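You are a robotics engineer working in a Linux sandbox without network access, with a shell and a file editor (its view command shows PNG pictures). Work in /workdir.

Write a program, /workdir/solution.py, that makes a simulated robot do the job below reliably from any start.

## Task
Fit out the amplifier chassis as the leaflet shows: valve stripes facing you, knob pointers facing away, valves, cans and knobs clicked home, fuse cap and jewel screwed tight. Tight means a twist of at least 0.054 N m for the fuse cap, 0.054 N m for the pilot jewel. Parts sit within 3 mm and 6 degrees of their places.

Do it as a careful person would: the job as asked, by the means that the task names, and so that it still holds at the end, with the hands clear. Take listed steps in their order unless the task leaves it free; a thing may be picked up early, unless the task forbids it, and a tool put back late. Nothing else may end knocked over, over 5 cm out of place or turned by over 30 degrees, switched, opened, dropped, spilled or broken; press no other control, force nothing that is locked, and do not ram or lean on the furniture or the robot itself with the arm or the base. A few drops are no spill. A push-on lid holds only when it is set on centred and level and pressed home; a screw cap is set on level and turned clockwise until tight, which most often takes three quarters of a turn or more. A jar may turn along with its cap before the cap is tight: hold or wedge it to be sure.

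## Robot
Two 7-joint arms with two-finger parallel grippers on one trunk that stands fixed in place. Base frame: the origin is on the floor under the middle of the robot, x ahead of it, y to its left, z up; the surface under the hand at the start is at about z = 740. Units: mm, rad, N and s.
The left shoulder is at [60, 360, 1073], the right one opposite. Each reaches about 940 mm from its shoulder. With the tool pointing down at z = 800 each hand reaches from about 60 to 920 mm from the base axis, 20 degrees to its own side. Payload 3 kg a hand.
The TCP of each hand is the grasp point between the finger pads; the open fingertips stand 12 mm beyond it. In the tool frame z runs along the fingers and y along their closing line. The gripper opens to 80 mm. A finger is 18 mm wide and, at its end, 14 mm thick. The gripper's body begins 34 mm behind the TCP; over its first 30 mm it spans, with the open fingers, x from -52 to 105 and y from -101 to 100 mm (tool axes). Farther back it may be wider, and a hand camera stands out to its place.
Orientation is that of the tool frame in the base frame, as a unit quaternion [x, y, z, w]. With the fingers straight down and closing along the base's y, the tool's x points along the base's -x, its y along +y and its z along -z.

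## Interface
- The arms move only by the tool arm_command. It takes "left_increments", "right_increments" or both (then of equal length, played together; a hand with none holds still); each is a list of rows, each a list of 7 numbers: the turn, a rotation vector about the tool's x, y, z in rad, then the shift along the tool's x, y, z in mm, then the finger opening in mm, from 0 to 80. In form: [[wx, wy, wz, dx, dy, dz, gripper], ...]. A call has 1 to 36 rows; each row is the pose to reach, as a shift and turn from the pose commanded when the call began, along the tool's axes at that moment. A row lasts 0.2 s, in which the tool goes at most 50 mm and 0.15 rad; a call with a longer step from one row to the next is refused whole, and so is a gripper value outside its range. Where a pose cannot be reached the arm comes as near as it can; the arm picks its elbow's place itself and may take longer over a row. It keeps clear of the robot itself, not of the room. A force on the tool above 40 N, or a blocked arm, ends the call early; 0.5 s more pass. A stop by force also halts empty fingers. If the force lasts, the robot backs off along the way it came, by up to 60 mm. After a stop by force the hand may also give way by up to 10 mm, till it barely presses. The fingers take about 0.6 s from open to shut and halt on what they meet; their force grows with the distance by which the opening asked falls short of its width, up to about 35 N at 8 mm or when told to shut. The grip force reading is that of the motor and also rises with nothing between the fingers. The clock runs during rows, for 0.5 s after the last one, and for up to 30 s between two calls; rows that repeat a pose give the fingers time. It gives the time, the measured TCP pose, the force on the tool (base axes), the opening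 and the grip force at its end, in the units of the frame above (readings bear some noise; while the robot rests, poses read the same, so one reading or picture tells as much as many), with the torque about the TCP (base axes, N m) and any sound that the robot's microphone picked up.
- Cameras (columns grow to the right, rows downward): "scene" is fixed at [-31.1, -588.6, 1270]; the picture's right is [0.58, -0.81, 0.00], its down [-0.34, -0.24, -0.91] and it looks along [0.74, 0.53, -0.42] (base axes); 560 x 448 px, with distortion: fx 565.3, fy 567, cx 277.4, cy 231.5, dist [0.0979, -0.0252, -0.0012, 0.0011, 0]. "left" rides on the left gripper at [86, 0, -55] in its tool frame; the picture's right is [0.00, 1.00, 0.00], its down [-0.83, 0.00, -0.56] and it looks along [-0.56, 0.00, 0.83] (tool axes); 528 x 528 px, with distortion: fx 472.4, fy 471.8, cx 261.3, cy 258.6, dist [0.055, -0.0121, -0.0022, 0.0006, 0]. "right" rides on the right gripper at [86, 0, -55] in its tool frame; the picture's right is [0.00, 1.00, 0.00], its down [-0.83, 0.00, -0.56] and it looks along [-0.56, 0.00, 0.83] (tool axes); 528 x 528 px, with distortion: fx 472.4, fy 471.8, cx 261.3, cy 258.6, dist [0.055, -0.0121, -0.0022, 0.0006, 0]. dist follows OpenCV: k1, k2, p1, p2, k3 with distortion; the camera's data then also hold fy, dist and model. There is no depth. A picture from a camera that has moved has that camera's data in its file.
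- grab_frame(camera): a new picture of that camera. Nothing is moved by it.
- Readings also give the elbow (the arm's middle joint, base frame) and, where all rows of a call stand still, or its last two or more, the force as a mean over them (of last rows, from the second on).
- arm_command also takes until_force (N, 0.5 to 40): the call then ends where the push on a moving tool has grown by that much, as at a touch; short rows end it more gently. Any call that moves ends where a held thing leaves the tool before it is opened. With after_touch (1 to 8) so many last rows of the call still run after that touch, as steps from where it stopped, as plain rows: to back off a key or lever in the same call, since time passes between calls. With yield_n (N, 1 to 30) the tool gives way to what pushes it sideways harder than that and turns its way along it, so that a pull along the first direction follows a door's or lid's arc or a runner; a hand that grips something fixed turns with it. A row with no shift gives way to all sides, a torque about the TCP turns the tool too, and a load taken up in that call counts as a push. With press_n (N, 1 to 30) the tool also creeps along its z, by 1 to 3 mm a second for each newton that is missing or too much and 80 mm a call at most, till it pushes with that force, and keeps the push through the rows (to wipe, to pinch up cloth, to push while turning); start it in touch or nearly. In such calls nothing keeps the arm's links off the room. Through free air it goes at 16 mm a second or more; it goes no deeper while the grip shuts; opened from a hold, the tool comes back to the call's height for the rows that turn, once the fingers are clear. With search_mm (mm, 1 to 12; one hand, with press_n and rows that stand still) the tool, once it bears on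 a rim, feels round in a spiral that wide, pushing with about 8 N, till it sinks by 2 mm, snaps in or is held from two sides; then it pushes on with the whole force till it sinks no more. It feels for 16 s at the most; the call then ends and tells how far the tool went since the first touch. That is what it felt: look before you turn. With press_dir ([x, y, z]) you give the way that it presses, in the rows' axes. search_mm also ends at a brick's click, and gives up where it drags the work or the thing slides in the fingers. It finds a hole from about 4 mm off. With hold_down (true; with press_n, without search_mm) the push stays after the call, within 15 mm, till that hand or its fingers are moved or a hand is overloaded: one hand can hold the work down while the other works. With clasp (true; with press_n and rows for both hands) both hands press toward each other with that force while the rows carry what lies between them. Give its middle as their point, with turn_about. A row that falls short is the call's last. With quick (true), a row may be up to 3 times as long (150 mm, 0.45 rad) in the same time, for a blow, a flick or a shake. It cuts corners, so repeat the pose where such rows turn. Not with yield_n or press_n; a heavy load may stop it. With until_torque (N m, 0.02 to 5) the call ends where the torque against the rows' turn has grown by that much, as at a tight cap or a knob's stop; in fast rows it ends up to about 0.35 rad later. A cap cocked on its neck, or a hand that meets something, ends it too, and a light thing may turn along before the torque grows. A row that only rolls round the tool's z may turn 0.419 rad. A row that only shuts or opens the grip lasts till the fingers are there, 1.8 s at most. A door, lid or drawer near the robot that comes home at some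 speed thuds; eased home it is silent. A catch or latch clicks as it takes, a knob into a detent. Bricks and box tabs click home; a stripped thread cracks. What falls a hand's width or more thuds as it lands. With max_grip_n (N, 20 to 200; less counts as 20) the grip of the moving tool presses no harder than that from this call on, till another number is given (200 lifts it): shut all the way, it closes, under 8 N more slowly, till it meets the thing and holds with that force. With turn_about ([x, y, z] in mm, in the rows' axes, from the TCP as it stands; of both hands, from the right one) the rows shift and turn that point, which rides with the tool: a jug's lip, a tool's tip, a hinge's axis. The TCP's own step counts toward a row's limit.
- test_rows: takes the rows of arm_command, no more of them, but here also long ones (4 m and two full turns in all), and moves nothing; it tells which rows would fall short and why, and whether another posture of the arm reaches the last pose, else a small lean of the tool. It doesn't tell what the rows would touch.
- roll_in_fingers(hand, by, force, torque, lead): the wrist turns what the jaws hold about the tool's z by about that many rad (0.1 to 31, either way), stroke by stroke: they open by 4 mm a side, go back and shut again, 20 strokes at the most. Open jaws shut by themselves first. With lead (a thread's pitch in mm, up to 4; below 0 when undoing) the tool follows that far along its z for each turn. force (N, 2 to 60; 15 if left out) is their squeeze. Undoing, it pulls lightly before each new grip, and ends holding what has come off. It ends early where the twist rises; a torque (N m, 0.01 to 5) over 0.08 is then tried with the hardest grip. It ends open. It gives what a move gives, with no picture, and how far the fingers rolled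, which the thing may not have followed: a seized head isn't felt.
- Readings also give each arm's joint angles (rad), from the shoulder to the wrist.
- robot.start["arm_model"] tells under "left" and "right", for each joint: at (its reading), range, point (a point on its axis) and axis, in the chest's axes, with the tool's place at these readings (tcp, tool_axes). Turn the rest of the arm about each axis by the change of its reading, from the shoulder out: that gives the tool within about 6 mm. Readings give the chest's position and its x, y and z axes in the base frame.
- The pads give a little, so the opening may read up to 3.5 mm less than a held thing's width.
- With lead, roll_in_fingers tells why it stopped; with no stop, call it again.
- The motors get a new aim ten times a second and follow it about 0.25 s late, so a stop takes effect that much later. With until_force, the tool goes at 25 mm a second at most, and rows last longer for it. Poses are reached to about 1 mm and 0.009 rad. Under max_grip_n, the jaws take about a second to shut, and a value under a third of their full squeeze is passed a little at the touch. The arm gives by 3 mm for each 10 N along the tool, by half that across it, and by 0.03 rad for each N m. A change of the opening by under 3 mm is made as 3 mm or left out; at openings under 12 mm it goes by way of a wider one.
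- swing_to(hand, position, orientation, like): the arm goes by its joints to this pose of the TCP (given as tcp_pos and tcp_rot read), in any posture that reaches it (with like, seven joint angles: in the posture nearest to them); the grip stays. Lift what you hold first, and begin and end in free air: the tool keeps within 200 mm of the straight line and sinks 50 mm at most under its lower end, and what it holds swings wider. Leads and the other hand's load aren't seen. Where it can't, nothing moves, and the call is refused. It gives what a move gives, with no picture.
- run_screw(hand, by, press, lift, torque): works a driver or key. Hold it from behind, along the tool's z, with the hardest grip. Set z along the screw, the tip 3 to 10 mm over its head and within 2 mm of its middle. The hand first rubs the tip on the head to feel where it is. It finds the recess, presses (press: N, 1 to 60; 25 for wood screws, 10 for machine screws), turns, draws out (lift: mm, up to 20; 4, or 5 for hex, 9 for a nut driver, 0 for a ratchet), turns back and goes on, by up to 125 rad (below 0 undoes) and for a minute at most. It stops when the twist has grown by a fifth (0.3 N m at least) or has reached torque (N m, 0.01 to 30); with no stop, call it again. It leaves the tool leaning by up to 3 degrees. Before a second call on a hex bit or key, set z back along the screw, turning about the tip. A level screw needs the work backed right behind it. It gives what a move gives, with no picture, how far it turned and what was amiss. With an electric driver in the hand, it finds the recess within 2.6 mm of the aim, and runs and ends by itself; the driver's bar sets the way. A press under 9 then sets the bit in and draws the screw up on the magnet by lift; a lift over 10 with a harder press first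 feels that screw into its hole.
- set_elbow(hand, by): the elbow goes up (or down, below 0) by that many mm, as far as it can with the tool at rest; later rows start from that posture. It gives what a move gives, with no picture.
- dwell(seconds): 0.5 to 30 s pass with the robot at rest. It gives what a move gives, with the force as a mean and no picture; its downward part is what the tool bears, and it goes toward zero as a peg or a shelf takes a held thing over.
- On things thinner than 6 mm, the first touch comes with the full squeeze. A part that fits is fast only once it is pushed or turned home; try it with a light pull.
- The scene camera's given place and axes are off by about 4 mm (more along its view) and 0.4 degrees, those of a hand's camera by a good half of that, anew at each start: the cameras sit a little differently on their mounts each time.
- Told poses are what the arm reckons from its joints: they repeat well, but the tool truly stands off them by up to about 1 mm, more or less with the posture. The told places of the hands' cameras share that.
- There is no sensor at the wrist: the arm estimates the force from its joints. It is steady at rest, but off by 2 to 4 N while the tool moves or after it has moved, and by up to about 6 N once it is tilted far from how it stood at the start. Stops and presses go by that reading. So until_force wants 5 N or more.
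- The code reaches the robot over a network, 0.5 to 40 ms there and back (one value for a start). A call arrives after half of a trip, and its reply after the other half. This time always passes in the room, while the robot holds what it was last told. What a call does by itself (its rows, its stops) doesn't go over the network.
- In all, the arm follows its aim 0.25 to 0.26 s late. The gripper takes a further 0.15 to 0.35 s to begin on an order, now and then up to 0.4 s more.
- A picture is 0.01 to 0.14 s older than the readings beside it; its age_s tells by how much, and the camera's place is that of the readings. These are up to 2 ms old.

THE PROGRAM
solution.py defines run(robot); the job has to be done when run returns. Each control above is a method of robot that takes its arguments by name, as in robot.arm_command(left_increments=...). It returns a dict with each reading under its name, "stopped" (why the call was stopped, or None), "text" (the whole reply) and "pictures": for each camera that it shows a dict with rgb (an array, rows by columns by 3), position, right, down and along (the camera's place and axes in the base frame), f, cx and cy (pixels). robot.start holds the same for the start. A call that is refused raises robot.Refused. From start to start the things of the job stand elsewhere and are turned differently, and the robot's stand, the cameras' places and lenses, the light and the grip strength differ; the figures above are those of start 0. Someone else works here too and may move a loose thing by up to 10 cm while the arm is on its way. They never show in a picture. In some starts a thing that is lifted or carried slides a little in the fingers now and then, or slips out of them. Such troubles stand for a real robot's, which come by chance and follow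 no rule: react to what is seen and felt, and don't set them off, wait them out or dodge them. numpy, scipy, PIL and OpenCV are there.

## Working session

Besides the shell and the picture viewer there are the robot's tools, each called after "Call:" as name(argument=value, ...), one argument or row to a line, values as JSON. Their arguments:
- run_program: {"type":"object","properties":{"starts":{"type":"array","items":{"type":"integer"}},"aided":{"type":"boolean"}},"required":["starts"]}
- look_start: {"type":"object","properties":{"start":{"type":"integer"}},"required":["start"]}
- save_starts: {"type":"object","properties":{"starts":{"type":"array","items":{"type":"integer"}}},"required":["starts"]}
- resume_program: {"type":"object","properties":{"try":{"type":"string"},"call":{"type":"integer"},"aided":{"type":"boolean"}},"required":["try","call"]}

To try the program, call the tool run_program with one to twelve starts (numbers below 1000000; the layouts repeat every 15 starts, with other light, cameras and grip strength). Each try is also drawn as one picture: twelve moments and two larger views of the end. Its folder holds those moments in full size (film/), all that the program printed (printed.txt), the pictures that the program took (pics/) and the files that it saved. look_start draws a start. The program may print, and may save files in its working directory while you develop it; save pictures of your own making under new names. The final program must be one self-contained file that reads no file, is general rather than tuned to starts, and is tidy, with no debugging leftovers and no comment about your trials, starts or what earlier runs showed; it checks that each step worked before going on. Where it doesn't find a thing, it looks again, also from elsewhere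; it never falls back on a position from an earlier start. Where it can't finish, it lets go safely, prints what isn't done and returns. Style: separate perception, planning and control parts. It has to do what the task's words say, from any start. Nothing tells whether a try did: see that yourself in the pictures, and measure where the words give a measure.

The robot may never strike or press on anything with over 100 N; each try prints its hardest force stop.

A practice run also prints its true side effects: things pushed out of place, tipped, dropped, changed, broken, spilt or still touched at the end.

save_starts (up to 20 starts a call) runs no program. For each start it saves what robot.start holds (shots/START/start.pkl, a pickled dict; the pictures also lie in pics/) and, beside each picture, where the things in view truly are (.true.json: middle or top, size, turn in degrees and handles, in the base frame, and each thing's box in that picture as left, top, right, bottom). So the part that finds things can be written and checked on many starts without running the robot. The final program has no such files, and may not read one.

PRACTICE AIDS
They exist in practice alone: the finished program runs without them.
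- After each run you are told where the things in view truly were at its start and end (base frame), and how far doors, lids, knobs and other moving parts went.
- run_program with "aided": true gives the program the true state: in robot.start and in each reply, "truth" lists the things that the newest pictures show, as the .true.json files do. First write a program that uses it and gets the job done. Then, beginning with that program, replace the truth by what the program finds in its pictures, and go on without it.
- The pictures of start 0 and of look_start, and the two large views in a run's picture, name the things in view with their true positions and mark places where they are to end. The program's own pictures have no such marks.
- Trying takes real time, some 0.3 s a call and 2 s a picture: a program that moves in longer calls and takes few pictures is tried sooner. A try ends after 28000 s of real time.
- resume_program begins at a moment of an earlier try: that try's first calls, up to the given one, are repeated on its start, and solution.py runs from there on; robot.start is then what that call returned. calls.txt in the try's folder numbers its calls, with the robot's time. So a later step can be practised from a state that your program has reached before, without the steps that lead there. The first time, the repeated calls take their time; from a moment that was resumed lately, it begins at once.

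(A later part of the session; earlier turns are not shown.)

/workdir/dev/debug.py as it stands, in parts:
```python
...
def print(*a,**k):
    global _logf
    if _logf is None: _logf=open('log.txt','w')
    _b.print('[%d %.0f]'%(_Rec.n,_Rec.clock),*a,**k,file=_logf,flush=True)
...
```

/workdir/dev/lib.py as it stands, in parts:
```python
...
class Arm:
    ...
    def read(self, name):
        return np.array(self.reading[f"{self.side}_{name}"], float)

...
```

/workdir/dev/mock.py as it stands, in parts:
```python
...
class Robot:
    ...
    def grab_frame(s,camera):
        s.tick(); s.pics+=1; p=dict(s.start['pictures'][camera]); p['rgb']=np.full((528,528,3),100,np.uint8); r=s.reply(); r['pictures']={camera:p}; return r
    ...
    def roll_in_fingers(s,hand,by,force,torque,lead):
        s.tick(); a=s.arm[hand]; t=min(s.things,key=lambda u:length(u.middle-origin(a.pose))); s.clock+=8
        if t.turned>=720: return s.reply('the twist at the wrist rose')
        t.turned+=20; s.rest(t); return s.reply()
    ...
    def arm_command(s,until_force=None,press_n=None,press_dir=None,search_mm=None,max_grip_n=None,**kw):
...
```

```bash
cd /workdir/runs/021_start166; sed -n 600,730p calls.txt | awk '{printf "%s:%s:%s  ", $1,$2,substr($4,1,4)} END{print ""}'; ls pics | tail -5; cat pics/$(ls pics | grep json | tail -1); cd /workdir/dev; cat exp6.py; cat base0.py | head -40; cat ds.py
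```

```text
600:1061.0:arm_  601:1063.4:arm_  602:1064.3:arm_  603:1066.6:arm_  604:1067.9:arm_  605:1070.3:arm_  606:1071.4:arm_  607:1073.7:arm_  608:1075.1:arm_  609:1077.4:arm_  610:1078.5:arm_  611:1080.7:arm_  612:1081.8:arm_  613:1083.9:arm_  614:1085.0:arm_  615:1087.2:arm_  616:1088.3:arm_  617:1090.6:arm_  618:1091.7:arm_  619:1094.1:arm_  620:1095.2:arm_  621:1097.5:arm_  622:1098.7:arm_  623:1101.0:arm_  624:1102.3:arm_  625:1104.7:arm_  626:1105.8:arm_  627:1108.1:arm_  628:1109.2:arm_  629:1111.7:arm_  630:1112.8:arm_  631:1115.1:arm_  632:1116.2:arm_  633:1118.6:arm_  634:1120.0:arm_  635:1122.1:arm_  636:1123.3:arm_  637:1125.4:arm_  638:1126.5:arm_  639:1128.7:arm_  640:1130.0:arm_  641:1133.1:arm_  642:1134.2:arm_  643:1136.1:arm_  644:1141.2:roll  645:1142.4:arm_  646:1143.5:arm_  647:1145.8:arm_  648:1147.3:arm_  649:1149.2:arm_  650:1161.1:roll  651:1162.3:arm_  652:1163.4:arm_  653:1166.2:arm_  654:1167.7:arm_  655:1169.7:arm_  656:1182.3:roll  657:1183.4:arm_  658:1184.7:arm_  659:1187.4:arm_  660:1188.8:arm_  661:1190.7:arm_  662:1203.3:roll  663:1204.4:arm_  664:1205.6:arm_  665:1208.4:arm_  666:1210.0:arm_  667:1212.0:arm_  668:1224.5:roll  669:1225.6:arm_  670:1226.9:arm_  671:1229.8:arm_  672:1230.9:arm_  673:1232.8:arm_  674:1238.6:roll  675:1239.7:arm_  676:1240.8:arm_  677:1243.5:arm_  678:1244.9:arm_  679:1246.8:arm_  680:1258.4:roll  681:1259.6:arm_  682:1260.9:arm_  683:1263.5:arm_  684:1264.6:arm_  685:1266.6:arm_  686:1272.5:roll  687:1273.6:arm_  688:1274.7:arm_  689:1277.5:arm_  690:1278.7:arm_  691:1280.6:arm_  692:1293.1:roll  693:1294.3:arm_  694:1295.6:arm_  695:1298.4:arm_  696:1299.5:arm_  697:1301.5:arm_  698:1313.1:roll  699:1314.3:arm_  700:1315.4:arm_  701:1318.2:arm_  702:1319.3:arm_  703:1321.3:arm_  704:1333.2:roll  705:1334.4:arm_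  706:1335.5:arm_  707:1338.1:arm_  708:1339.5:arm_  709:1341.5:arm_  710:1354.3:roll  711:1355.5:arm_  712:1356.6:arm_  713:1359.2:arm_  714:1360.3:arm_  715:1361.1:arm_  716:1362.8:arm_  717:1362.8:grab  718:1364.8:arm_  719:1364.8:grab  720:1371.2:arm_  721:1371.3:grab  722:1374.5:arm_  723:1377.9:arm_  724:1378.0:grab  725:1378.9:arm_  726:1379.6:arm_  727:1380.4:arm_  728:1382.5:arm_  729:1383.6:arm_  730:1385.4:arm_  
990_right.png
992_right.json
992_right.png
995_right.json
995_right.png
{"position": [610.1, -440.9, 806.8], "right": [-0.9986, -0.0524, -0.0008], "down": [-0.0198, 0.3618, 0.932], "along": [-0.0486, 0.9309, -0.3623], "f": 472.4, "cx": 261.3, "cy": 258.6, "fy": 471.8, "dist": [0.055, -0.0121, -0.0022, 0.0006, 0], "model": "radial", "age_s": 0.032}
# ---- recovery from a dropped fuse and from upended small parts
def _run(robot):
    bench=Bench(robot); bench.explore(); job=Job(bench); SHOW(bench); rng=np.random.default_rng(int(abs(robot.start['right_tcp_pos'][0])*10))
    scene=job.scene; around=scene.around; scene.around=lambda seat: around(seat)+[s.at(q.pose) for q in SEATS[:9] for s in q.kind.body]
    kind=KNOB if rng.random()<0.55 else CAP; seat=[s for s in SEATS if s.kind is kind][0]; routes=Routes(bench.arms,seat,scene.around(seat))
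    inspect,plan=bench.inspect,job.plan_pick; focus=[None]
    parts=[p for p in scene.loose if p.kind is kind]
    def only(part,routes): return plan(part,routes) if part.kind is not kind or length(part.middle-focus[0])<45 else None
    def reversed_(arm,part):
        p=inspect(arm,part); TRUTH(bench,p); p.pose=upended(kind,p.pose); p.marked=False; return p
    let_go=job.hands.let_go
    def noting(arm,*a):
        p=let_go(arm,*a)
        if p.kind is kind: focus[0]=p.middle
        return p
    job.hands.let_go=noting
    if parts:
        focus[0]=min(parts,key=lambda p:getattr(plan(p,routes),'cost',99)-3*(not stands(p.pose))).middle; job.plan_pick=only; bench.inspect=reversed_; read=Part.read_mark
        for _ in range(10):
            try:
                if job.holder:
                    part=job.holder.part; job.hands.set_down(job.holder,routes.effort); print('LEFT',np.round(axis(part.pose),2).tolist())
                    if axis(part.pose)[2]>0.85: break
                else: job.fetch(routes)
            except Trouble as t: print('trouble',t)
        bench.inspect=inspect
    fr=Routes(bench.arms,SEATS[9],scene.around(SEATS[9]))
    for _ in range(4):
        try:
            if not job.holder: job.fetch(fr)
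        except Trouble as t: print('trouble',t)
    if job.holder:
        arm=job.holder; arm.move(shift(*rng.normal(0,14,2)+[0,-8],-15)@arm.pose@turn(Y,-25),10); job.hands.let_go(arm); arm.stay(5); print('DROPPED')
    for s in (SEATS[9],seat):
        if not job.fit(s): GIVE_UP(job,s); job.finish()
    job.finish()
LIMIT=900
import numpy as np, cv2, time, pickle
from scipy.spatial.transform import Rotation as Rot
np.set_printoptions(precision=2,suppress=True,linewidth=160)
def unit(v):
    v=np.asarray(v,float); return v/np.linalg.norm(v)
CAM_P=np.array([86.,0,-55]); 
_a=np.arctan2(0.5612,0.8277)
CAM_R=np.array([[0,1,0],[-np.cos(_a),0,-np.sin(_a)],[-np.sin(_a),0,np.cos(_a)]]).T
DOWN=np.diag([-1.,1,-1])
def Rz(d): return Rot.from_euler('z',d,degrees=True).as_matrix()
def Ry(d): return Rot.from_euler('y',d,degrees=True).as_matrix()
def Rx(d): return Rot.from_euler('x',d,degrees=True).as_matrix()
class Bot:
    def __init__(s,robot):
        s.r=robot; s.last=robot.start; s.grip={h:min(80,s.last[h+'_opening']) for h in ('left','right')}
        s.cmd={h:s.pose(h) for h in ('left','right')}; s.pics=[]; s.verbose=True
    def pose(s,h):
        return np.array(s.last[h+'_tcp_pos'],float),Rot.from_quat(s.last[h+'_tcp_rot']).as_matrix()
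    def err(s,h):
        p,R=s.pose(h); return p-s.cmd[h][0], np.degrees(Rot.from_matrix(R@s.cmd[h][1].T).as_rotvec())
    def call(s,name,**kw):
        t=time.time(); c=s.last['clock']
        r=getattr(s.r,name)(**kw)
        if 'clock' in r and name!='grab_frame': s.last=r
        s.dt=(time.time()-t, s.last['clock']-c)
        return r
    def extra(s):
        return [l for l in s.last['text'].split('\n') if not l.startswith(('left_','right_','chest','clock','left joints','right joints'))]
    def rep(s,h,tag=''):
        print(tag,h,'real %.1f sim %.1f'%s.dt,'pos',s.pose(h)[0],'err',*s.err(h),'F',s.last[h+'_force'],'T',s.last[h+'_wrist_torque'],'op',s.last[h+'_opening'],s.last[h+'_finger_force'],[e[:110] for e in s.extra()])
    def move(s,h,p,R=None,grip=None,v=45,w=0.14,hold=0,**kw):
        p0,R0=s.cmd[h]
        if R is None: R=R0
        if grip is not None: s.grip[h]=grip
        d=R0.T@(np.asarray(p,float)-p0); rv=Rot.from_matrix(R0.T@R).as_rotvec()
        n=int(max(1,np.ceil(np.linalg.norm(d)/v),np.ceil(np.linalg.norm(rv)/w)))
        rows=[list(rv*k/n)+list(d*k/n)+[s.grip[h]] for k in range(1,n+1)]
        rows+=[rows[-1]]*hold
        s.call('arm_command',**{h+'_increments':rows},**kw)
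        s.cmd[h]=(np.asarray(p,float),R)
from lib import *; from rec import *
def dataset(st):
    d=pickle.load(open(f'/workdir/tmp/set{st}.pkl','rb')); C=np.eye(4); V=[]
    for t in d['truth']: t['c']=apply(inverse(d['left']['C']),np.array(t['centre']))
    for side in ('right','left'):
        fix=C@inverse(d[side]['C'])
        for s in d[side]['shots']:
            T=fix@s['tool']
            v=View(s['pic'],T,d[side]['mount'],[f.at(T) for f in fingers(80)],CHASSIS); v.side=side; v.close=origin(T)[2]<150; v.file=s['file']
            V.append(v)
    return C,V,d['truth']
def ortho(v,C,x0,x1,y0,y1,z,step=1,img=None):
    xs=np.arange(x1,x0,-step);ys=np.arange(y1,y0,-step)
    P=apply(C,np.stack(grid(xs,ys,[z]),-1)).reshape(len(xs),len(ys),3)
    return lookup(v.rgb if img is None else img,v.project(P)),v.shows(P),P
def mosaic(V,C,z=-37,step=1,box=(-260,260,-480,560)):
    best=None
    for v in V:
        im,ok,P=ortho(v,C,*box,z,step); d=np.where(ok,length(P[...,:2]-v.eye[:2]),1e4)
        if best is None: best=np.full(d.shape,1e3); out=np.zeros_like(im)
        m=d<best; out[m]=im[m]; best[m]=d[m]
    return out
KN={k.name:k for k in KINDS}
def overlay(v,kind,pose,size=200,half=None,col=(0,255,0)):
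    c=v.project(apply(pose,kind.middle)); h=(half or kind.length/2+12)*v.focal[0]/length(apply(pose,kind.middle)-v.eye); sc=size/2/h
    M=np.array([[sc,0,size/2-sc*c[0]],[0,sc,size/2-sc*c[1]]])
    im=cv2.warpAffine((255*(np.clip(np.float32(v.rgb),0,255)/255)**0.7).astype(np.uint8),M,(size,size),flags=cv2.INTER_CUBIC)
    P=apply(pose,contour(kind,apply(inverse(pose),v.eye))[0]); ok=v.shows(P)
    for u,o in zip(v.project(P)@M[:,:2].T+M[:,2],ok):
        if o and 0<=u[0]<size-1 and 0<=u[1]<size-1: im[int(u[1]+.5),int(u[0]+.5)]=col
    u=v.project(apply(pose,Z*kind.length))@M[:,:2].T+M[:,2]; cv2.circle(im,(int(u[0]),int(u[1])),3,(255,0,255),1)
    return im
def bestview(V,p): return min(V,key=lambda v:length(v.eye[:2]-p[:2])+1e3*(~v.shows(p+circle(25,np.arange(0,360,90)))).sum())
COUNTS={POWER:4,RECTIFIER:1,PREAMP:2,CAN:2,KNOB:4,CAP:1,JEWEL:1,FUSE:1}
def colours_of(V):
    for side in ('left','right'):
        vs=[v for v in V if v.side==side]
        if vs:
            t=measure_mat_tone(vs)
            for v in vs: v.mat_tone=t
    return [Colours(v) for v in V]
```

```bash
cd /workdir/dev; for r in 020_start151 019_start136 020_start142 020_start156; do echo $r; grep -E "stroke to|roll_in" ../runs/$r/log.txt | cut -c1-260 | sed -n 1,40p | grep -E "roll_in|tight True"; done; grep -h "pressed" ../runs/020_start*/log.txt | awk '{print $4}' | sort | uniq -c; grep -B8 -A3 "did not click" ../runs/020_start*/log.txt | cut -c1-220 | head -70
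```

```text
020_start151
[621 1073]    >> roll_in_fingers ['fingers rolled: 0.157', 'strokes: 1']
[627 1094]    >> roll_in_fingers ['fingers rolled: 0.157', 'strokes: 2']
[633 1116]    >> roll_in_fingers ['fingers rolled: 0.157', 'strokes: 2']
[639 1138]    >> roll_in_fingers ['fingers rolled: 0.157', 'strokes: 2']
[645 1158]    >> roll_in_fingers ['fingers rolled: 0.017', 'strokes: 2', 'stopped: the twist at the wrist rose to the torque asked for']
[649 1164] stroke to 1020.0 tight True freest 2 [-0.7 -1.  -0.9] ['heard: snap']
019_start136
[648 1218]    >> roll_in_fingers ['fingers rolled: 0.157', 'strokes: 1']
[654 1240]    >> roll_in_fingers ['fingers rolled: 0.157', 'strokes: 2']
[660 1260]    >> roll_in_fingers ['fingers rolled: 0.157', 'strokes: 2']
[666 1282]    >> roll_in_fingers ['fingers rolled: 0.157', 'strokes: 2']
[672 1302]    >> roll_in_fingers ['fingers rolled: 0.157', 'strokes: 2']
[678 1324]    >> roll_in_fingers ['fingers rolled: 0.157', 'strokes: 2']
[684 1344]    >> roll_in_fingers ['fingers rolled: 0.157', 'strokes: 2']
[690 1365]    >> roll_in_fingers ['fingers rolled: 0.157', 'strokes: 2']
[696 1386]    >> roll_in_fingers ['fingers rolled: 0.157', 'strokes: 2']
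[702 1406]    >> roll_in_fingers ['fingers rolled: 0.0', 'strokes: 2', 'stopped: the twist at the wrist rose to the torque asked for']
[778 1538]    >> roll_in_fingers ['fingers rolled: 0.157', 'strokes: 1']
[784 1557]    >> roll_in_fingers ['fingers rolled: 0.0', 'strokes: 2', 'stopped: the twist at the wrist rose to the torque asked for']
020_start142
[711 1340]    >> roll_in_fingers ['fingers rolled: 0.0', 'strokes: 2', 'stopped: the twist at the wrist rose to the torque asked for']
[715 1344] stroke to 780.0 tight True freest 2 [-0.5  0.2  0.5] ['heard: snap']
[838 1529]    >> roll_in_fingers ['fingers rolled: 0.017', 'strokes: 2', 'stopped: the twist at the wrist rose to the torque asked for']
[842 1534] stroke to 750.0 tight True freest 3 [1.1 1.5 1.1] ['heard: snap']
020_start156
[686 1271]    >> roll_in_fingers ['fingers rolled: 0.157', 'strokes: 1']
[692 1285]    >> roll_in_fingers ['fingers rolled: 0.157', 'strokes: 1']
[698 1300]    >> roll_in_fingers ['fingers rolled: 0.157', 'strokes: 1']
[704 1314]    >> roll_in_fingers ['fingers rolled: 0.157', 'strokes: 1']
[710 1335]    >> roll_in_fingers ['fingers rolled: 0.0', 'strokes: 2', 'stopped: the twist at the wrist rose to the torque asked for']
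[714 1340] stroke to 1020.0 tight True freest 2 [ 3.3 -0.  -0.5] ['heard: snap']
    131 0
      9 2.5
      2 5
../runs/020_start146/log.txt-[350 628]    pressing [-3.6 -1.1 26.8] [-0.12, 0.21, 0.23]
../runs/020_start146/log.txt-[351 630] pressed 0 to 6.8 [] [ 1.9 -2.5  9.3]
../runs/020_start146/log.txt-[352 634]    pressing [-1.1 -0.8 14.7] [0.07, -0.05, 0.34]
../runs/020_start146/log.txt-[356 639]    pressing [-2.2 -0.7 28.6] [-0.1, 0.14, 0.33]
../runs/020_start146/log.txt-[357 641] pressed 2.5 to 5.5 [] [-1.9 -0.7 -0.4]
../runs/020_start146/log.txt-[358 645]    pressing [-1.3  0.1 11.7] [0.0, -0.03, -0.27]
../runs/020_start146/log.txt-[362 651]    pressing [-3.  -1.4 30.7] [-0.2, 0.29, 0.21]
../runs/020_start146/log.txt-[363 652] pressed 5 to 3.8 [] [ 1.2 -2.5  9.7]
../runs/020_start146/log.txt:[364 654] preamp valve at (-10, 140): the preamp valve at (-10, 140) did not click
../runs/020_start146/log.txt-[366 655] grip left 1 agree 0.65 moved [ 5.4 -0.4 -1.9] 6.9 deg s62 p5 r-27
../runs/020_start146/log.txt-[366 655]    mine preamp [-14.4 142.6  67. ] ax [0.11, -0.05, 0.99] mk 179
../runs/020_start146/log.txt-[371 660] touch at 9.0 nudge (0, 0) [ 0.3 -1.3 -1.3]
```

```bash
cd /workdir/dev; grep -n "===== pilot" -A120 ../runs/019_start136/log.txt | cut -c1-200 | head -90; cat t_roll3.py | head -30; ls ../runs; head -30 exp4.py; head -40 exp5.py
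```

```text
306:[579 1094] ===== pilot jewel at (-72, -150)
307-[583 1103]    mine pilot [  74.4 -307.   -43. ] ax [-0.0, 0.0, 1.0] mk ?-0
308-[583 1103] PICK ('right', 's12 p0 r-90', np.float64(33.7), 'cost 1.2 effort 0.0')
309-[586 1109] track agree 0.55 colour 0.56 moved [-0.5 -0.2 -0.1]
310-[590 1114] descent short 0.4
311-[591 1116] take right pilot jewel opening 19.9
312-[593 1118] grip right 1 agree 0.59 moved [ 0.1 -0.1  0.2] 1.8 deg s12 p2 r-90
313-[593 1118]    mine pilot [  74.2 -307.4   26.8] ax [0.0, 0.03, 1.0] mk ?0
314-[595 1121] grip right 1 agree 0.59 moved [-0.1  0.2  0. ] 0.4 deg s12 p1 r-90
315-[595 1121]    mine pilot [ -72.3 -149.4   38.9] ax [0.0, -0.01, 1.0] mk ?-30
316-[600 1126] touch at 2.6 nudge (0, 0) [0.4 0.5 1.8]
317-[602 1130] stroke from 0 tight False freest 2 [0.9 1.6 1. ] ['heard: snap']
318-[606 1138] stroke from 60 tight False freest 2 [ 0.7  0.3 -0.2] ['heard: snap']
319-[610 1145] stroke from 120 tight False freest 2 [2.  1.  0.3] ['heard: snap']
320-[614 1153] stroke from 180 tight False freest 2 [1.  1.1 0.3] ['heard: snap']
321-[618 1160] stroke from 240 tight False freest 2 [1.2 1.1 0.6] ['heard: snap']
322-[622 1167] stroke from 300 tight False freest 2 [1.  1.4 0.1] ['heard: snap']
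323-[626 1174] stroke from 360 tight False freest 2 [0.2 1.2 0. ] ['heard: snap']
324-[630 1182] stroke from 420 tight False freest 2 [0.9 1.6 0.5] ['heard: snap']
325-[634 1188] stroke from 480 tight False freest 2 [0.6 1.3 0.4] ['heard: snap']
326-[638 1196] stroke from 540 tight False freest 2 [0.6 2.  0.2] ['heard: snap']
327-[642 1203] stroke from 600 tight False freest 2 [0.6 1.2 0.3] ['heard: snap']
328-[646 1210] stroke from 660 tight False freest 2 [1.4 0.9 0.4] ['heard: snap']
329-[648 1218]    >> roll_in_fingers ['fingers rolled: 0.157', 'strokes: 1']
330-[652 1224] stroke from 720 tight False freest 2 [2.1 1.5 0.8] ['heard: snap']
331-[654 1240]    >> roll_in_fingers ['fingers rolled: 0.157', 'strokes: 2']
332-[658 1246] stroke from 780 tight False freest 2 [1.7 0.  1.2] ['heard: snap']
333-[660 1260]    >> roll_in_fingers ['fingers rolled: 0.157', 'strokes: 2']
334-[664 1267] stroke from 840 tight False freest 2 [2.  0.7 0.6] ['heard: snap']
335-[666 1282]    >> roll_in_fingers ['fingers rolled: 0.157', 'strokes: 2']
336-[670 1287] stroke from 900 tight False freest 2 [ 1.3  0.3 -0.3] ['heard: snap']
337-[672 1302]    >> roll_in_fingers ['fingers rolled: 0.157', 'strokes: 2']
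338-[676 1308] stroke from 960 tight False freest 2 [0.8 0.5 1.3] ['heard: snap']
339-[678 1324]    >> roll_in_fingers ['fingers rolled: 0.157', 'strokes: 2']
340-[682 1329] stroke from 1020 tight False freest 2 [0.6 0.6 0. ] ['heard: snap']
341-[684 1344]    >> roll_in_fingers ['fingers rolled: 0.157', 'strokes: 2']
342-[688 1350] stroke from 1080 tight False freest 2 [1.4 1.5 0.1] ['heard: snap']
343-[690 1365]    >> roll_in_fingers ['fingers rolled: 0.157', 'strokes: 2']
344-[694 1371] stroke from 1140 tight False freest 2 [ 1.9  0.3 -0.3] ['heard: snap']
345-[696 1386]    >> roll_in_fingers ['fingers rolled: 0.157', 'strokes: 2']
346-[700 1392] stroke from 1200 tight False freest 2 [1.6 1.7 0.3] ['heard: snap']
347-[702 1406]    >> roll_in_fingers ['fingers rolled: 0.0', 'strokes: 2', 'stopped: the twist at the wrist rose to the torque asked for']
348-[706 1411] stroke from 1260 tight True freest 2 [ 1.2  0.7 -0.8] ['heard: snap']
349-[709 1413] SEATED pilot jewel at (-72, -150) agree 0.63 off [-0.2 -0.3 -0.1] tilt 0.3 yaw 0.0
350-[709 1413]    mine pilot [ -72.2 -150.2   12.9] ax [-0.0, 0.0, 1.0] mk ?0
351-[709 1413] ===== fuse cap at (-10, -150)
352-[713 1422]    mine fuse [ -27.7 -263.9  -40.5] ax [0.0, 0.0, 1.0] mk ?-0
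353-[713 1422] PICK ('right', 's23 p0 r-60', np.float64(34.3), 'cost 1.3 effort 0.0')
354-[716 1429] track agree 0.44 colour 0.48 moved [-0.1  0.2 -0.1]
355-[719 1433] descent short 0.6
356-[720 1434] take right fuse cap opening 19.9
357-[722 1436] grip right 1 agree 0.53 moved [-0.4 -0.  -0. ] 0.6 deg s23 p1 r-60
358-[722 1436]    mine fuse [ -28.7 -263.1   29.1] ax [0.0, 0.01, 1.0] mk ?0
359-[724 1438] grip right 1 agree 0.59 moved [-0.2  0.   0.1] 0.2 deg s23 p1 r-60
360-[724 1438]    mine fuse [  -9.9 -149.7   55.8] ax [-0.0, -0.0, 1.0] mk ?-25
361-[730 1445] touch at 2.1 nudge (0, 0) [0.2 1.6 0.8]
362-[732 1449] stroke from 0 tight False freest 10 [ 1.1  1.  -0.2] ['heard: snap']
363-[736 1456] stroke from 60 tight False freest 10 [ 1.   1.2 -0.1] ['heard: snap']
364-[740 1463] stroke from 120 tight False freest 10 [0.8 0.7 0.3] ['heard: snap']
365-[744 1471] stroke from 180 tight False freest 10 [ 1.   1.2 -0.3] ['heard: snap']
366-[748 1478] stroke from 240 tight False freest 10 [ 1.   1.7 -0.5] ['heard: snap']
367-[752 1485] stroke from 300 tight False freest 10 [1.  0.3 0.2] ['heard: snap']
368-[756 1493] stroke from 360 tight False freest 10 [ 0.6  1.4 -0.4] ['heard: snap']
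369-[760 1501] stroke from 420 tight False freest 10 [1.9 1.4 0.6] ['heard: snap']
370-[764 1508] stroke from 480 tight False freest 10 [ 0.9  1.3 -0.1] ['heard: snap']
371-[768 1516] stroke from 540 tight False freest 10 [ 0.8  1.1 -0.3] ['heard: snap']
372-[772 1524] stroke from 600 tight False freest 10 [ 1.2  0.1 -0.1] ['heard: snap']
373-[776 1532] stroke from 660 tight False freest 10 [ 2.   0.9 -0.1] ['heard: snap']
374-[778 1538]    >> roll_in_fingers ['fingers rolled: 0.157', 'strokes: 1']
375-[782 1545] stroke from 720 tight False freest 10 [ 1.   1.3 -0.5] ['heard: snap']
376-[784 1557]    >> roll_in_fingers ['fingers rolled: 0.0', 'strokes: 2', 'stopped: the twist at the wrist rose to the torque asked for']
377-[788 1564] stroke from 780 tight True freest 10 [1.4 1.5 0.7] ['heard: snap']
378-[791 1566] SEATED fuse cap at (-10, -150) agree 0.41 off [-1.  -0.3 -0.7] tilt 0.5 yaw -0.0
379-[791 1566]    mine fuse [ -11.  -150.2   22.3] ax [0.0, 0.01, 1.0] mk ?-0
380-[791 1566] ===== pointer knob at (-72, 155)
381-[797 1591] elbow left rise 86 off [-0.17, 0.01, 0.2, 0.02, -0.24, -0.06, 0.13] moved [0.68, 0.2]
382-[798 1591]    mine pointer [-144.4 -344.   -44. ] ax [-0.0, -0.0, 1.0] mk -164
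383-[798 1591] PICK ('right', 's13 p-12 r-60', np.float64(36.3), 'cost 1.7 effort 0.0')
384-[802 1607] track agree 0.24 colour 0.37 moved [-1.3  1.  -0.6]
385-[806 1611] descent short 0.7
386-[807 1612] take right pointer knob opening 22.0
387-[809 1615] grip right 1 agree 0.48 moved [ 0.1 -0.  -0.9] 0.1 deg s12 p-12 r-60
388-[809 1615]    mine pointer [-105.6 -342.7   26. ] ax [-0.01, -0.01, 1.0] mk -164
389-[811 1623] grip right 1 agree 0.49 moved [ 0.6  0.1 -0.2] 5.9 deg s11 p-18 r-60
390-[811 1623]    mine pointer [-72.1 154.7  35.2] ax [0.06, -0.09, 0.99] mk 3
391-[816 1628] touch at 3.6 nudge (0, 0) [2.4 1.6 0.6]
392-[817 1631]    >> arm_command ['heard: snap']
393-[817 1631]    pressing [-4.7 -9.3 24.8] [-0.13, 0.28, -0.06]
394-[818 1632] pressed 0 to 0.2 ['heard: snap'] [ 0.2 -1.2  6.5]
395-[821 1636] SEATED pointer knob at (-72, 155) agree 0.25 off [ 0.4 -0.4 -0.1] tilt 0.0 yaw -6.2
from state import *
import sys
for run,n in [('017_start122',769),('017_start124',656),('017_start125',880),('017_start126',755),('017_start129',780),('017_start130',689),('017_start123',760),('017_start127',888),('017_start128',951),('014_start112',791)]:
    b=state(run,n-1); arm=[a for a in b.arms if a.part][0]; seat=SEATS[11]; obs=b.scene.around(seat)
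    tool,stroke=plan_seating(arm,seat,arm.part.grip,obs)
    about=shift(*FUSE_HOLDER); angles=np.linspace(0,-stroke,stroke//6+1); T=about@turn(Z,angles[2:])@inverse(about)@tool
    r=twisting_room(T,CAP,obs); print(run[-3:],arm.side[0],'yaw %.0f'%heading(tool),stroke,2+r.argmax(),'%.0f'%heading(T[r.argmax()]),r.round())
    run_shots.cache_clear()
002_start0
003_start0
003_start1
004_start0
004_start15
005_start0
005_start15
005_start30
005_start45
005_start60
005_start75
006_start12
006_start27
006_start42
006_start57
006_start72
006_start87
007_start0
007_start12
007_start30
007_start57
007_start60
007_start87
008_start0
008_start1
008_start10
008_start11
008_start2
008_start3
008_start4
008_start5
008_start6
008_start7
008_start8
008_start9
009_start0
009_start8
010_start11
010_start3
010_start6
010_start7
010_start9
011_start0
011_start5
011_start9
012_start100
012_start101
012_start102
012_start103
012_start104
012_start105
012_start106
012_start107
012_start108
012_start109
012_start110
012_start111
013_start103
013_start104
013_start106
013_start107
013_start108
013_start109
014_start112
014_start113
014_start114
014_start115
014_start116
014_start117
014_start118
014_start119
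014_start120
014_start121
015_start0
015_start1
015_start11
015_start12
015_start13
015_start3
015_start5
015_start6
015_start7
015_start8
016_start0
016_start1
016_start10
016_start14
016_start2
016_start4
016_start5
016_start6
016_start7
016_start9
017_start122
017_start123
017_start124
017_start125
017_start126
017_start127
017_start128
017_start129
017_start130
017_start131
018_start131
019_start132
019_start133
019_start134
019_start135
019_start136
019_start137
019_start138
019_start139
019_start140
019_start141
020_start142
020_start143
020_start144
020_start145
020_start146
020_start148
020_start149
020_start150
020_start151
020_start156
021_start147
021_start152
021_start153
021_start154
021_start155
021_start157
021_start159
021_start160
021_start165
021_start166

# ---- screw experiment
ONLY=[9,10,11]; LIMIT=1100
def _yaw(self,arm,seat):
    r=arm.robot.grab_frame(camera=arm.side); T=[t for t in r.get('truth') or [] if t['name']==seat.kind.name]
    arm.robot._r  # noqa
    return [(t['yaw'],t['centre'][2]) for t in T]
def _roll(self,arm,seat,about,tag,**kw):
    h0=heading(arm.pose); z0=origin(arm.pose); t0=_Rec.clock; j0=arm.joints[6]
    arm.send(arm.robot.roll_in_fingers,hand=arm.side,**kw)
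    print('ROLL',tag,kw,'dyaw %.1f'%wrap(heading(arm.pose)-h0),'dpos',origin(arm.pose)-z0,'J7 %.2f->%.2f'%(j0,arm.joints[6]),'op',arm.opening,'t %.1f'%(_Rec.clock-t0),'stopped',arm.reading['stopped'],[k for k in arm.reading if not k.startswith(('left','right'))])
    arm.jaws=seat.kind.width+8
def screw_home(self, arm, seat, stroke):
    about = frame_along(Z, X, origin(arm.pose @ arm.part.grip))
    start, angles = inverse(about) @ arm.pose, np.linspace(0, -stroke, stroke // 6 + 1)
    total=0; tested=False; stops=0
    while total<840 and stops<12:
        sunk = np.minimum((total - angles) / 360, 2) * THREAD_PITCH
        h0=heading(arm.pose)
        if not tested and total>=240:
            tested=True
            _roll(self,arm,seat,about,'free',by=0.35,lead=1.5,torque=0.08,force=20)
            total+=20
        else:
            ok=arm.follow(about @ turn(Z, angles) @ shift(z=-sunk) @ start, turn_speed=7.5, max_grip_n=200, until_torque=0.12)
            d=-wrap(heading(arm.pose)-h0); total+=d if ok else max(d,10); stops+=not ok
            print('stroke total %.0f'%total,'went %.0f'%d,'ok',ok,arm.reading['stopped'],arm.read('wrist_torque')[2],'F',arm.read('finger_force'))
            if total>600:
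                T=[]
                for k in range(3): arm.send(arm.robot.dwell,seconds=0.5); T.append(float(arm.read('wrist_torque')[2]))

# ---- data on dropped and upended small parts
def _hold(job,kind,effort=None,choose=None):
    seat=[s for s in SEATS if s.kind is kind][0]; routes=Routes(job.bench.arms,seat,job.scene.around(seat))
    if effort: routes.effort=effort
    hidden=[]
    for _ in range(4):
        try:
            if choose:
                part=choose(); arm=min(job.bench.arms,key=lambda a:length(a.chain.points[0]-part.middle))
                part=job.bench.inspect(arm,part); TRUTH(job.bench,part)
                if getattr(choose,'flip',0) and not stands(part.pose): part.pose=upended(kind,part.pose)
                pick=job.plan_pick(part,routes); print('PICK',pick and GRIP(inverse(pick.grasp)))
                if not pick: return None
                job.hands.pick_up(pick)
            else: job.fetch(routes)
        except Trouble as t: print('trouble',t)
        if job.holder: return job.holder
def _pitch(g): return angle_between(-axis(g),Z)
def _close(bench,p,tag):
    arm=bench.arms[0]; bench.park(bench.arms[1]); print('CLOSE',tag,p)
    for az in (0,90,180): bench.look(arm,p+6*Z,150,35,az+130)
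def _run(robot):
    global upright_attitudes
    bench=Bench(robot); bench.explore(); job=Job(bench); SHOW(bench); rng=np.random.default_rng(int(abs(robot.start['right_tcp_pos'][0])*10)); spots=[]
    real=upright_attitudes
    for kind,upend in ((KNOB,1),(CAP,rng.random()<0.6),(JEWEL,0)):
      try:
        parts=[p for p in job.scene.loose if p.kind is kind]
        if not parts: continue
        part=min(parts,key=lambda p:stands(p.pose)*1000+abs(p.middle[0]))
        if stands(part.pose):
            arm=_hold(job,kind,lambda a,g,p,gr:abs(_pitch(gr)-36)/5,lambda:part)
            if not arm: continue
            upright_attitudes=lambda *a:[]
            part=arm.part
            try: job.hands.set_down(arm,lambda *a:0)
            finally: upright_attitudes=real
        if upend:
            c=lambda:part; c.flip=1
```

```bash
cd /workdir/dev; ls ../runs/021_start166/pics | grep -E "^(5[5-9]|7[0-2]).*png" | tr '\n' ' '; for d in ../runs/015_start* ../runs/016_start{0,1}; do echo $d; grep -E "ROLL" -A1 $d/log.txt | cut -c1-230 | head -12; done 2>/dev/null | head -90
```

```text
555_right.png 561_right.png 562_left.png 572_left.png 574_left.png 584_left.png 587_right.png 591_right.png 594_right.png ../runs/015_start0
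../runs/015_start1
../runs/015_start11
../runs/015_start12
../runs/015_start13
../runs/015_start3
../runs/015_start5
../runs/015_start6
../runs/015_start7
../runs/015_start8
../runs/016_start0
../runs/016_start1
```

```bash
cd /workdir/dev; for d in ../runs/01[6-9]_start* ../runs/020_start*; do python3 - $d <<'EOF'
import sys,re
d=sys.argv[1]; out=[]
try: L=open(d+'/log.txt').read().splitlines()
except: sys.exit()
for l in L:
    if '===== pilot' in l: out.append(' J:')
    if '===== fuse cap' in l: out.append(' C:')
    if 'roll_in_fingers' in l:
        r=re.search(r"rolled: ([-\d.]+)', 'strokes: (\d)",l); out.append(('T' if 'twist' in l else 'x' if 'stopped' in l else '')+r.group(2)+('' if r.group(1)=='0.157' else '(%s)'%r.group(1))+' ')
print(d[-12:],''.join(out))
EOF
done; for d in ../runs/021_start*; do echo $d $(grep -c roll_in $d/calls.txt); done
```

```text
s/016_start0  C:
s/016_start1 
/016_start10  C:T2(0.035) 
/016_start14 
s/016_start2  C:T2(0.017) 
s/016_start4 
s/016_start5  C:
s/016_start6 
s/016_start7  C:
s/016_start9  C:
017_start122  J:1(0.209) T2(0.0)  C:T2(0.017) 
017_start123  J:T2(0.017)  C:T2(0.017) 
017_start124  J:T2(0.017)  C:T2(0.0) 
017_start125  J:T2(0.017)  C:T2(0.017) 
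017_start126  J:T2(0.017)  C:T2(0.017) 
017_start127  J:T2(0.0)  C:T2(0.017) 
017_start128  J:T2(0.017)  C:T2(0.017) 
017_start129  J:T2(0.0)  C:T2(0.017) 
017_start130  J:T2(0.0)  C:T2(0.017) 
017_start131 
019_start132  J:1 T2(0.0)  C:T2(0.017) 
019_start133 
019_start134  J:T2(0.017)  C:T2(0.017) 
019_start135  J:T2(0.0)  C:T2(0.017) 
019_start136  J:1 2 2 2 2 2 2 2 2 T2(0.0)  C:1 T2(0.0) 
019_start137  J:T2(0.0)  C:T2(0.0) 
019_start138  J:T2(0.0)  C:1 1 T2(0.017) 
019_start139  J:T2(0.0)  C:
019_start140  J:T2(0.0)  C:1 T2(0.017) 
019_start141  J:
020_start142  J:T2(0.0)  C:T2(0.017) 
020_start143  J:T2(0.0)  C:T2(0.0) 
020_start144  J:T2(0.0)  C:T2(0.0) 
020_start145  J:T2(0.0)  C:T2(0.0) 
020_start146  J:T2(0.0)  C:T2(0.017) 
020_start148  J:T2(0.0)  C:T2(0.0) 
020_start149  J:T2(0.017)  C:T2(0.0) 
020_start150  J:T2(0.0)  C:1 T2(0.0) 
020_start151  J:1 2 2 2 T2(0.017)  C:T2(0.0) 
020_start156  J:1 1 1 1 T2(0.0)  C:T2(0.0) 
../runs/021_start147 2
../runs/021_start152 2
../runs/021_start153 2
../runs/021_start154 0
../runs/021_start155 11
../runs/021_start157 0
../runs/021_start159 3
../runs/021_start160 7
../runs/021_start165 7
../runs/021_start166 13
```

```bash
cd /workdir; cat > solution.py <<'EOF'
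import numpy as np
def run(robot):
    def see(tag,r=None):
        p=robot.grab_frame(camera='right'); T=[t for t in p.get('truth') or [] if t['name']=='pilot jewel']
        print(tag,[(t['yaw'],t['centre'],t.get('tilt')) for t in T], r and ('pos',r['right_tcp_pos'],'J7',r['right_joint angles'][6],'T',r['right_wrist_torque'],'F',r['right_force'],'op',r['right_opening'],r['right_finger_force'],r['stopped'],[l for l in r['text'].splitlines() if l.startswith(('heard','fingers','strokes'))]))
        return T
    def turn(deg,g,**kw):
        n=max(int(np.ceil(abs(deg)/7.5)),1)
        return robot.arm_command(right_increments=[[0,0,np.radians(deg)*k/n,0,0,0,g] for k in range(1,n+1)],**kw)
    print(robot.start['right_tcp_pos'],robot.start['right_tcp_rot'],robot.start['right_joint angles'])
    print(see('start',robot.start))
    for i in range(4):
        see('roll',robot.roll_in_fingers(hand='right',by=0.15,force=20,torque=0.08,lead=1.5))
        turn(-12,26.2); r=turn(0,0); see('shut',r)
        see('stroke',turn(60,0,max_grip_n=26))
        see('dwell',robot.dwell(seconds=0.6))
        turn(0,26.2); see('back',turn(-48,26.2))
    for tq,f in ((0.06,20),(0.09,20),(0.08,35),(0.12,30)):
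        see('roll %s %s'%(tq,f),robot.roll_in_fingers(hand='right',by=0.15,force=f,torque=tq,lead=1.5))
EOF
```

```text
(no output)
```

Call:
resume_program(
  try="021_start166",
  call=643,
  aided=true,
)

```text
start 166: the program ran to its end; ended at 1255 s after 57 calls; force stops 0; side effects: none; picture: runs/022_start166/film.png
truly, at the start (base frame, mm): amplifier chassis middle [502.0, -21.0, 811.0], turned -91.0 degrees; mains fuse middle [531.0, -266.0, 768.0], turned -91.0 degrees; power valve middle [359.0, 15.0, 768.0], turned 180.0 degrees; power valve middle [384.0, 181.0, 768.0], turned 3.0 degrees; power valve middle [627.0, 269.0, 768.0], turned 65.0 degrees; power valve middle [622.0, 233.0, 807.0], turned -98.0 degrees; preamp valve middle [731.0, 296.0, 768.0], turned 30.0 degrees; preamp valve middle [550.0, 234.0, 793.0], turned -79.0 degrees; rectifier valve middle [604.0, 377.0, 756.0], turned 88.0 degrees; screening can middle [590.0, -279.0, 772.0], turned -100.0 degrees; screening can middle [337.0, -287.0, 772.0], turned 19.0 degrees; pointer knob middle [575.0, -373.0, 761.0], turned -10.0 degrees; pointer knob middle [355.0, -361.0, 761.0], turned 106.0 degrees; pointer knob middle [332.0, -412.0, 749.0], turned -91.0 degrees; pointer knob middle [702.0, -372.0, 761.0], turned 157.0 degrees; fuse cap middle [473.0, -284.0, 764.0], turned -1.0 degrees
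truly, at the end (base frame, mm): amplifier chassis middle [502.0, -20.0, 811.0], turned -91.0 degrees; power valve middle [565.0, -106.0, 858.0], turned -91.0 degrees; power valve middle [568.0, 62.0, 858.0], turned -91.0 degrees; power valve middle [566.0, -49.0, 858.0], turned -91.0 degrees; power valve middle [567.0, 7.0, 858.0], turned -91.0 degrees; preamp valve middle [497.0, 120.0, 844.0], turned -91.0 degrees; preamp valve middle [495.0, 40.0, 844.0], turned -91.0 degrees; rectifier valve middle [495.0, -76.0, 851.0], turned -91.0 degrees; pointer knob middle [575.0, -373.0, 761.0], turned -10.0 degrees; pointer knob middle [355.0, -361.0, 761.0], turned 106.0 degrees; pointer knob middle [332.0, -412.0, 749.0], turned -91.0 degrees; pointer knob middle [702.0, -372.0, 761.0], turned 157.0 degrees; fuse cap middle [473.0, -284.0, 764.0], turned -1.0 degrees; pilot jewel middle [430.0, -169.0, 818.0], turned 158.0 degrees; amplifier board middle [597.0, -22.0, 754.0], turned -91.0 degrees; tuner box middle [483.0, -478.0, 749.0], turned -3.0 degrees
back [] ('pos', [430.5, -169.0, 823.8], 'J7', 0.099, 'T', [0.08, 0.04, 0.14], 'F', [-0.3, -1.5, 0.3], 'op', 25.9, 0.1, None, [])
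roll [] ('pos', [430.8, -169.1, 823.9], 'J7', 0.143, 'T', [-0.27, 0.12, 0.05], 'F', [0.4, 0.6, -0.8], 'op', 31.0, 0.0, 'the twist at the wrist rose to the torque asked for', ['fingers rolled: 0.0', 'strokes: 2'])
shut [] ('pos', [430.7, -168.8, 824.0], 'J7', -0.063, 'T', [-0.18, 0.06, 0.17], 'F', [-1.1, 0.1, 0.9], 'op', 19.7, 22.3, None, [])
stroke [] ('pos', [430.1, -169.4, 823.9], 'J7', 0.925, 'T', [-0.35, -0.08, 0.53], 'F', [-1.7, -0.9, 1.1], 'op', 19.0, 22.4, None, [])
dwell [] ('pos', [430.1, -169.4, 823.9], 'J7', 0.927, 'T', [-0.4, -0.02, 0.46], 'F', [-1.5, -0.9, 0.4], 'op', 19.0, 22.5, None, [])
back [] ('pos', [430.3, -169.2, 824.2], 'J7', 0.138, 'T', [-0.27, -0.01, 0.17], 'F', [-0.7, 0.5, 1.3], 'op', 25.9, 0.1, None, [])
roll [] ('pos', [430.5, -169.0, 824.5], 'J7', 0.157, 'T', [-0.42, 0.1, 0.15], 'F', [0.4, 2.5, -0.8], 'op', 31.0, 0.0, 'the twist at the wrist rose to the torque asked for', ['fingers rolled: 0.0', 'strokes: 2'])
shut [] ('pos', [430.5, -168.8, 824.6], 'J7', -0.051, 'T', [-0.12, -0.05, 0.12], 'F', [-1.2, -0.2, -0.3], 'op', 19.7, 22.8, None, [])
stroke [] ('pos', [430.1, -169.4, 824.5], 'J7', 0.939, 'T', [-0.32, -0.2, 0.64], 'F', [-3.0, 3.3, -0.8], 'op', 19.0, 22.4, None, [])
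dwell [] ('pos', [430.1, -169.4, 824.4], 'J7', 0.937, 'T', [-0.56, -0.04, 0.66], 'F', [-3.4, 2.9, -0.2], 'op', 19.0, 22.9, None, [])
back [] ('pos', [430.6, -169.0, 824.6], 'J7', 0.14, 'T', [-0.31, -0.09, 0.16], 'F', [-1.5, 0.8, -0.6], 'op', 25.9, 0.0, None, [])
roll 0.06 20 [] ('pos', [430.9, -169.1, 824.7], 'J7', 0.148, 'T', [-0.22, 0.01, 0.14], 'F', [-0.3, 1.4, -1.3], 'op', 31.0, 0.1, 'the twist at the wrist rose to the torque asked for', ['fingers rolled: 0.017', 'strokes: 2'])
roll 0.09 20 [] ('pos', [431.0, -169.1, 824.7], 'J7', 0.169, 'T', [-0.36, -0.05, 0.08], 'F', [-0.6, 1.7, 1.0], 'op', 31.0, 0.0, 'the twist at the wrist rose to the torque asked for', ['fingers rolled: 0.0', 'strokes: 2'])
roll 0.08 35 [] ('pos', [431.1, -169.0, 824.7], 'J7', 0.173, 'T', [-0.35, -0.03, 0.08], 'F', [-0.2, 2.2, 0.5], 'op', 30.0, 0.0, 'the twist at the wrist rose to the torque asked for', ['fingers rolled: 0.0', 'strokes: 2'])
roll 0.12 30 [] ('pos', [431.3, -168.8, 824.6], 'J7', 0.178, 'T', [-0.11, 0.02, 0.07], 'F', [-0.9, 0.0, 0.7], 'op', 31.0, 0.0, 'the twist at the wrist rose to the torque asked for', ['fingers rolled: 0.0', 'strokes: 2'])
```

```bash
cd /workdir/runs/022_start166; cut -c1-260 printed.txt | head -16; ls -la --time-style=full-iso . pics | head -20; ls -la --time-style=full-iso /workdir/solution.py
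```

```text
[430.2, -169.0, 824.5] [-0.363, 0.932, 0.001, 0.004] [0.234, 0.164, 0.216, 2.672, -0.115, 0.3, -0.187]
start [] ('pos', [430.2, -169.0, 824.5], 'J7', -0.187, 'T', [-0.4, 0.08, 0.12], 'F', [0.0, 2.2, 0.2], 'op', 26.4, 0.1, None, [])
[]
roll [] ('pos', [430.3, -169.2, 824.5], 'J7', -0.045, 'T', [-0.23, 0.01, 0.13], 'F', [-0.6, 1.2, 0.3], 'op', 31.2, 0.1, None, ['fingers rolled: 0.157', 'strokes: 1'])
shut [] ('pos', [430.3, -169.1, 824.6], 'J7', -0.241, 'T', [-0.25, -0.12, 0.22], 'F', [-1.7, 1.7, -0.4], 'op', 19.9, 22.9, None, [])
stroke [] ('pos', [430.1, -169.4, 824.5], 'J7', 0.761, 'T', [-0.49, -0.08, 0.04], 'F', [-0.7, 0.4, 0.5], 'op', 19.7, 21.9, None, [])
dwell [] ('pos', [430.1, -169.4, 824.5], 'J7', 0.761, 'T', [-0.49, -0.05, 0.02], 'F', [-1.9, 0.8, 1.0], 'op', 19.7, 21.9, None, [])
back [] ('pos', [430.1, -168.7, 824.6], 'J7', -0.042, 'T', [-0.35, -0.03, 0.04], 'F', [-0.1, 1.6, -0.9], 'op', 26.6, 0.1, None, [])
roll [] ('pos', [430.3, -169.3, 824.5], 'J7', 0.103, 'T', [-0.44, -0.12, 0.05], 'F', [-1.2, 3.1, -0.4], 'op', 32.2, 0.1, None, ['fingers rolled: 0.157', 'strokes: 1'])
shut [] ('pos', [430.2, -169.1, 824.6], 'J7', -0.098, 'T', [-0.33, 0.15, 0.11], 'F', [0.7, 2.0, -1.2], 'op', 19.9, 22.9, None, [])
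stroke [] ('pos', [430.0, -169.6, 824.4], 'J7', 0.899, 'T', [-0.28, -0.11, 0.38], 'F', [-1.4, -2.4, -0.3], 'op', 19.0, 22.1, None, [])
dwell [] ('pos', [430.0, -169.6, 824.4], 'J7', 0.899, 'T', [-0.27, -0.08, 0.34], 'F', [-1.3, -2.3, -0.6], 'op', 19.0, 22.2, None, [])
back [] ('pos', [430.5, -169.0, 823.8], 'J7', 0.099, 'T', [0.08, 0.04, 0.14], 'F', [-0.3, -1.5, 0.3], 'op', 25.9, 0.1, None, [])
roll [] ('pos', [430.8, -169.1, 823.9], 'J7', 0.143, 'T', [-0.27, 0.12, 0.05], 'F', [0.4, 0.6, -0.8], 'op', 31.0, 0.0, 'the twist at the wrist rose to the torque asked for', ['fingers rolled: 0.0', 'strokes: 2'])
shut [] ('pos', [430.7, -168.8, 824.0], 'J7', -0.063, 'T', [-0.18, 0.06, 0.17], 'F', [-1.1, 0.1, 0.9], 'op', 19.7, 22.3, None, [])
stroke [] ('pos', [430.1, -169.4, 823.9], 'J7', 0.925, 'T', [-0.35, -0.08, 0.53], 'F', [-1.7, -0.9, 1.1], 'op', 19.0, 22.4, None, [])
.:
total 1420
drwxr-xr-x   4 agent agent    4096 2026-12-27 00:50:57.143339898 +0000 .
drwxr-xr-x 137 agent agent    4096 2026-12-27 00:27:17.659403646 +0000 ..
-rw-r--r--   1 agent agent   16606 1970-01-01 00:00:00.000000000 +0000 calls.txt
drwxr-xr-x   2 agent agent    4096 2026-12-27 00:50:57.131339899 +0000 film
-rw-r--r--   1 agent agent 1407207 1970-01-01 00:00:00.000000000 +0000 film.png
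drwxr-xr-x   2 agent agent    4096 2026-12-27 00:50:29.178234873 +0000 pics
-rw-r--r--   1 agent agent    4000 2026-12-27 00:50:29.195341153 +0000 printed.txt
-rw-r--r--   1 agent agent    1309 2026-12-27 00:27:17.664268170 +0000 solution.py

pics:
total 8112
drwxr-xr-x 2 agent agent   4096 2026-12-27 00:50:29.178234873 +0000 .
drwxr-xr-x 4 agent agent   4096 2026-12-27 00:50:57.143339898 +0000 ..
-rw-r--r-- 1 agent agent    271 1970-01-01 00:00:00.000000000 +0000 697_right.json
-rw-r--r-- 1 agent agent 330774 1970-01-01 00:00:00.000000000 +0000 697_right.png
-rw-r--r-- 1 agent agent    274 1970-01-01 00:00:00.000000000 +0000 699_right.json
-rw-r--r-- 1 agent agent 330067 1970-01-01 00:00:00.000000000 +0000 699_right.png
-rw-r--r-- 1 agent agent    274 1970-01-01 00:00:00.000000000 +0000 702_right.json
-rw-r--r-- 1 agent agent 1309 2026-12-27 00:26:26.187453097 +0000 /workdir/solution.py
```

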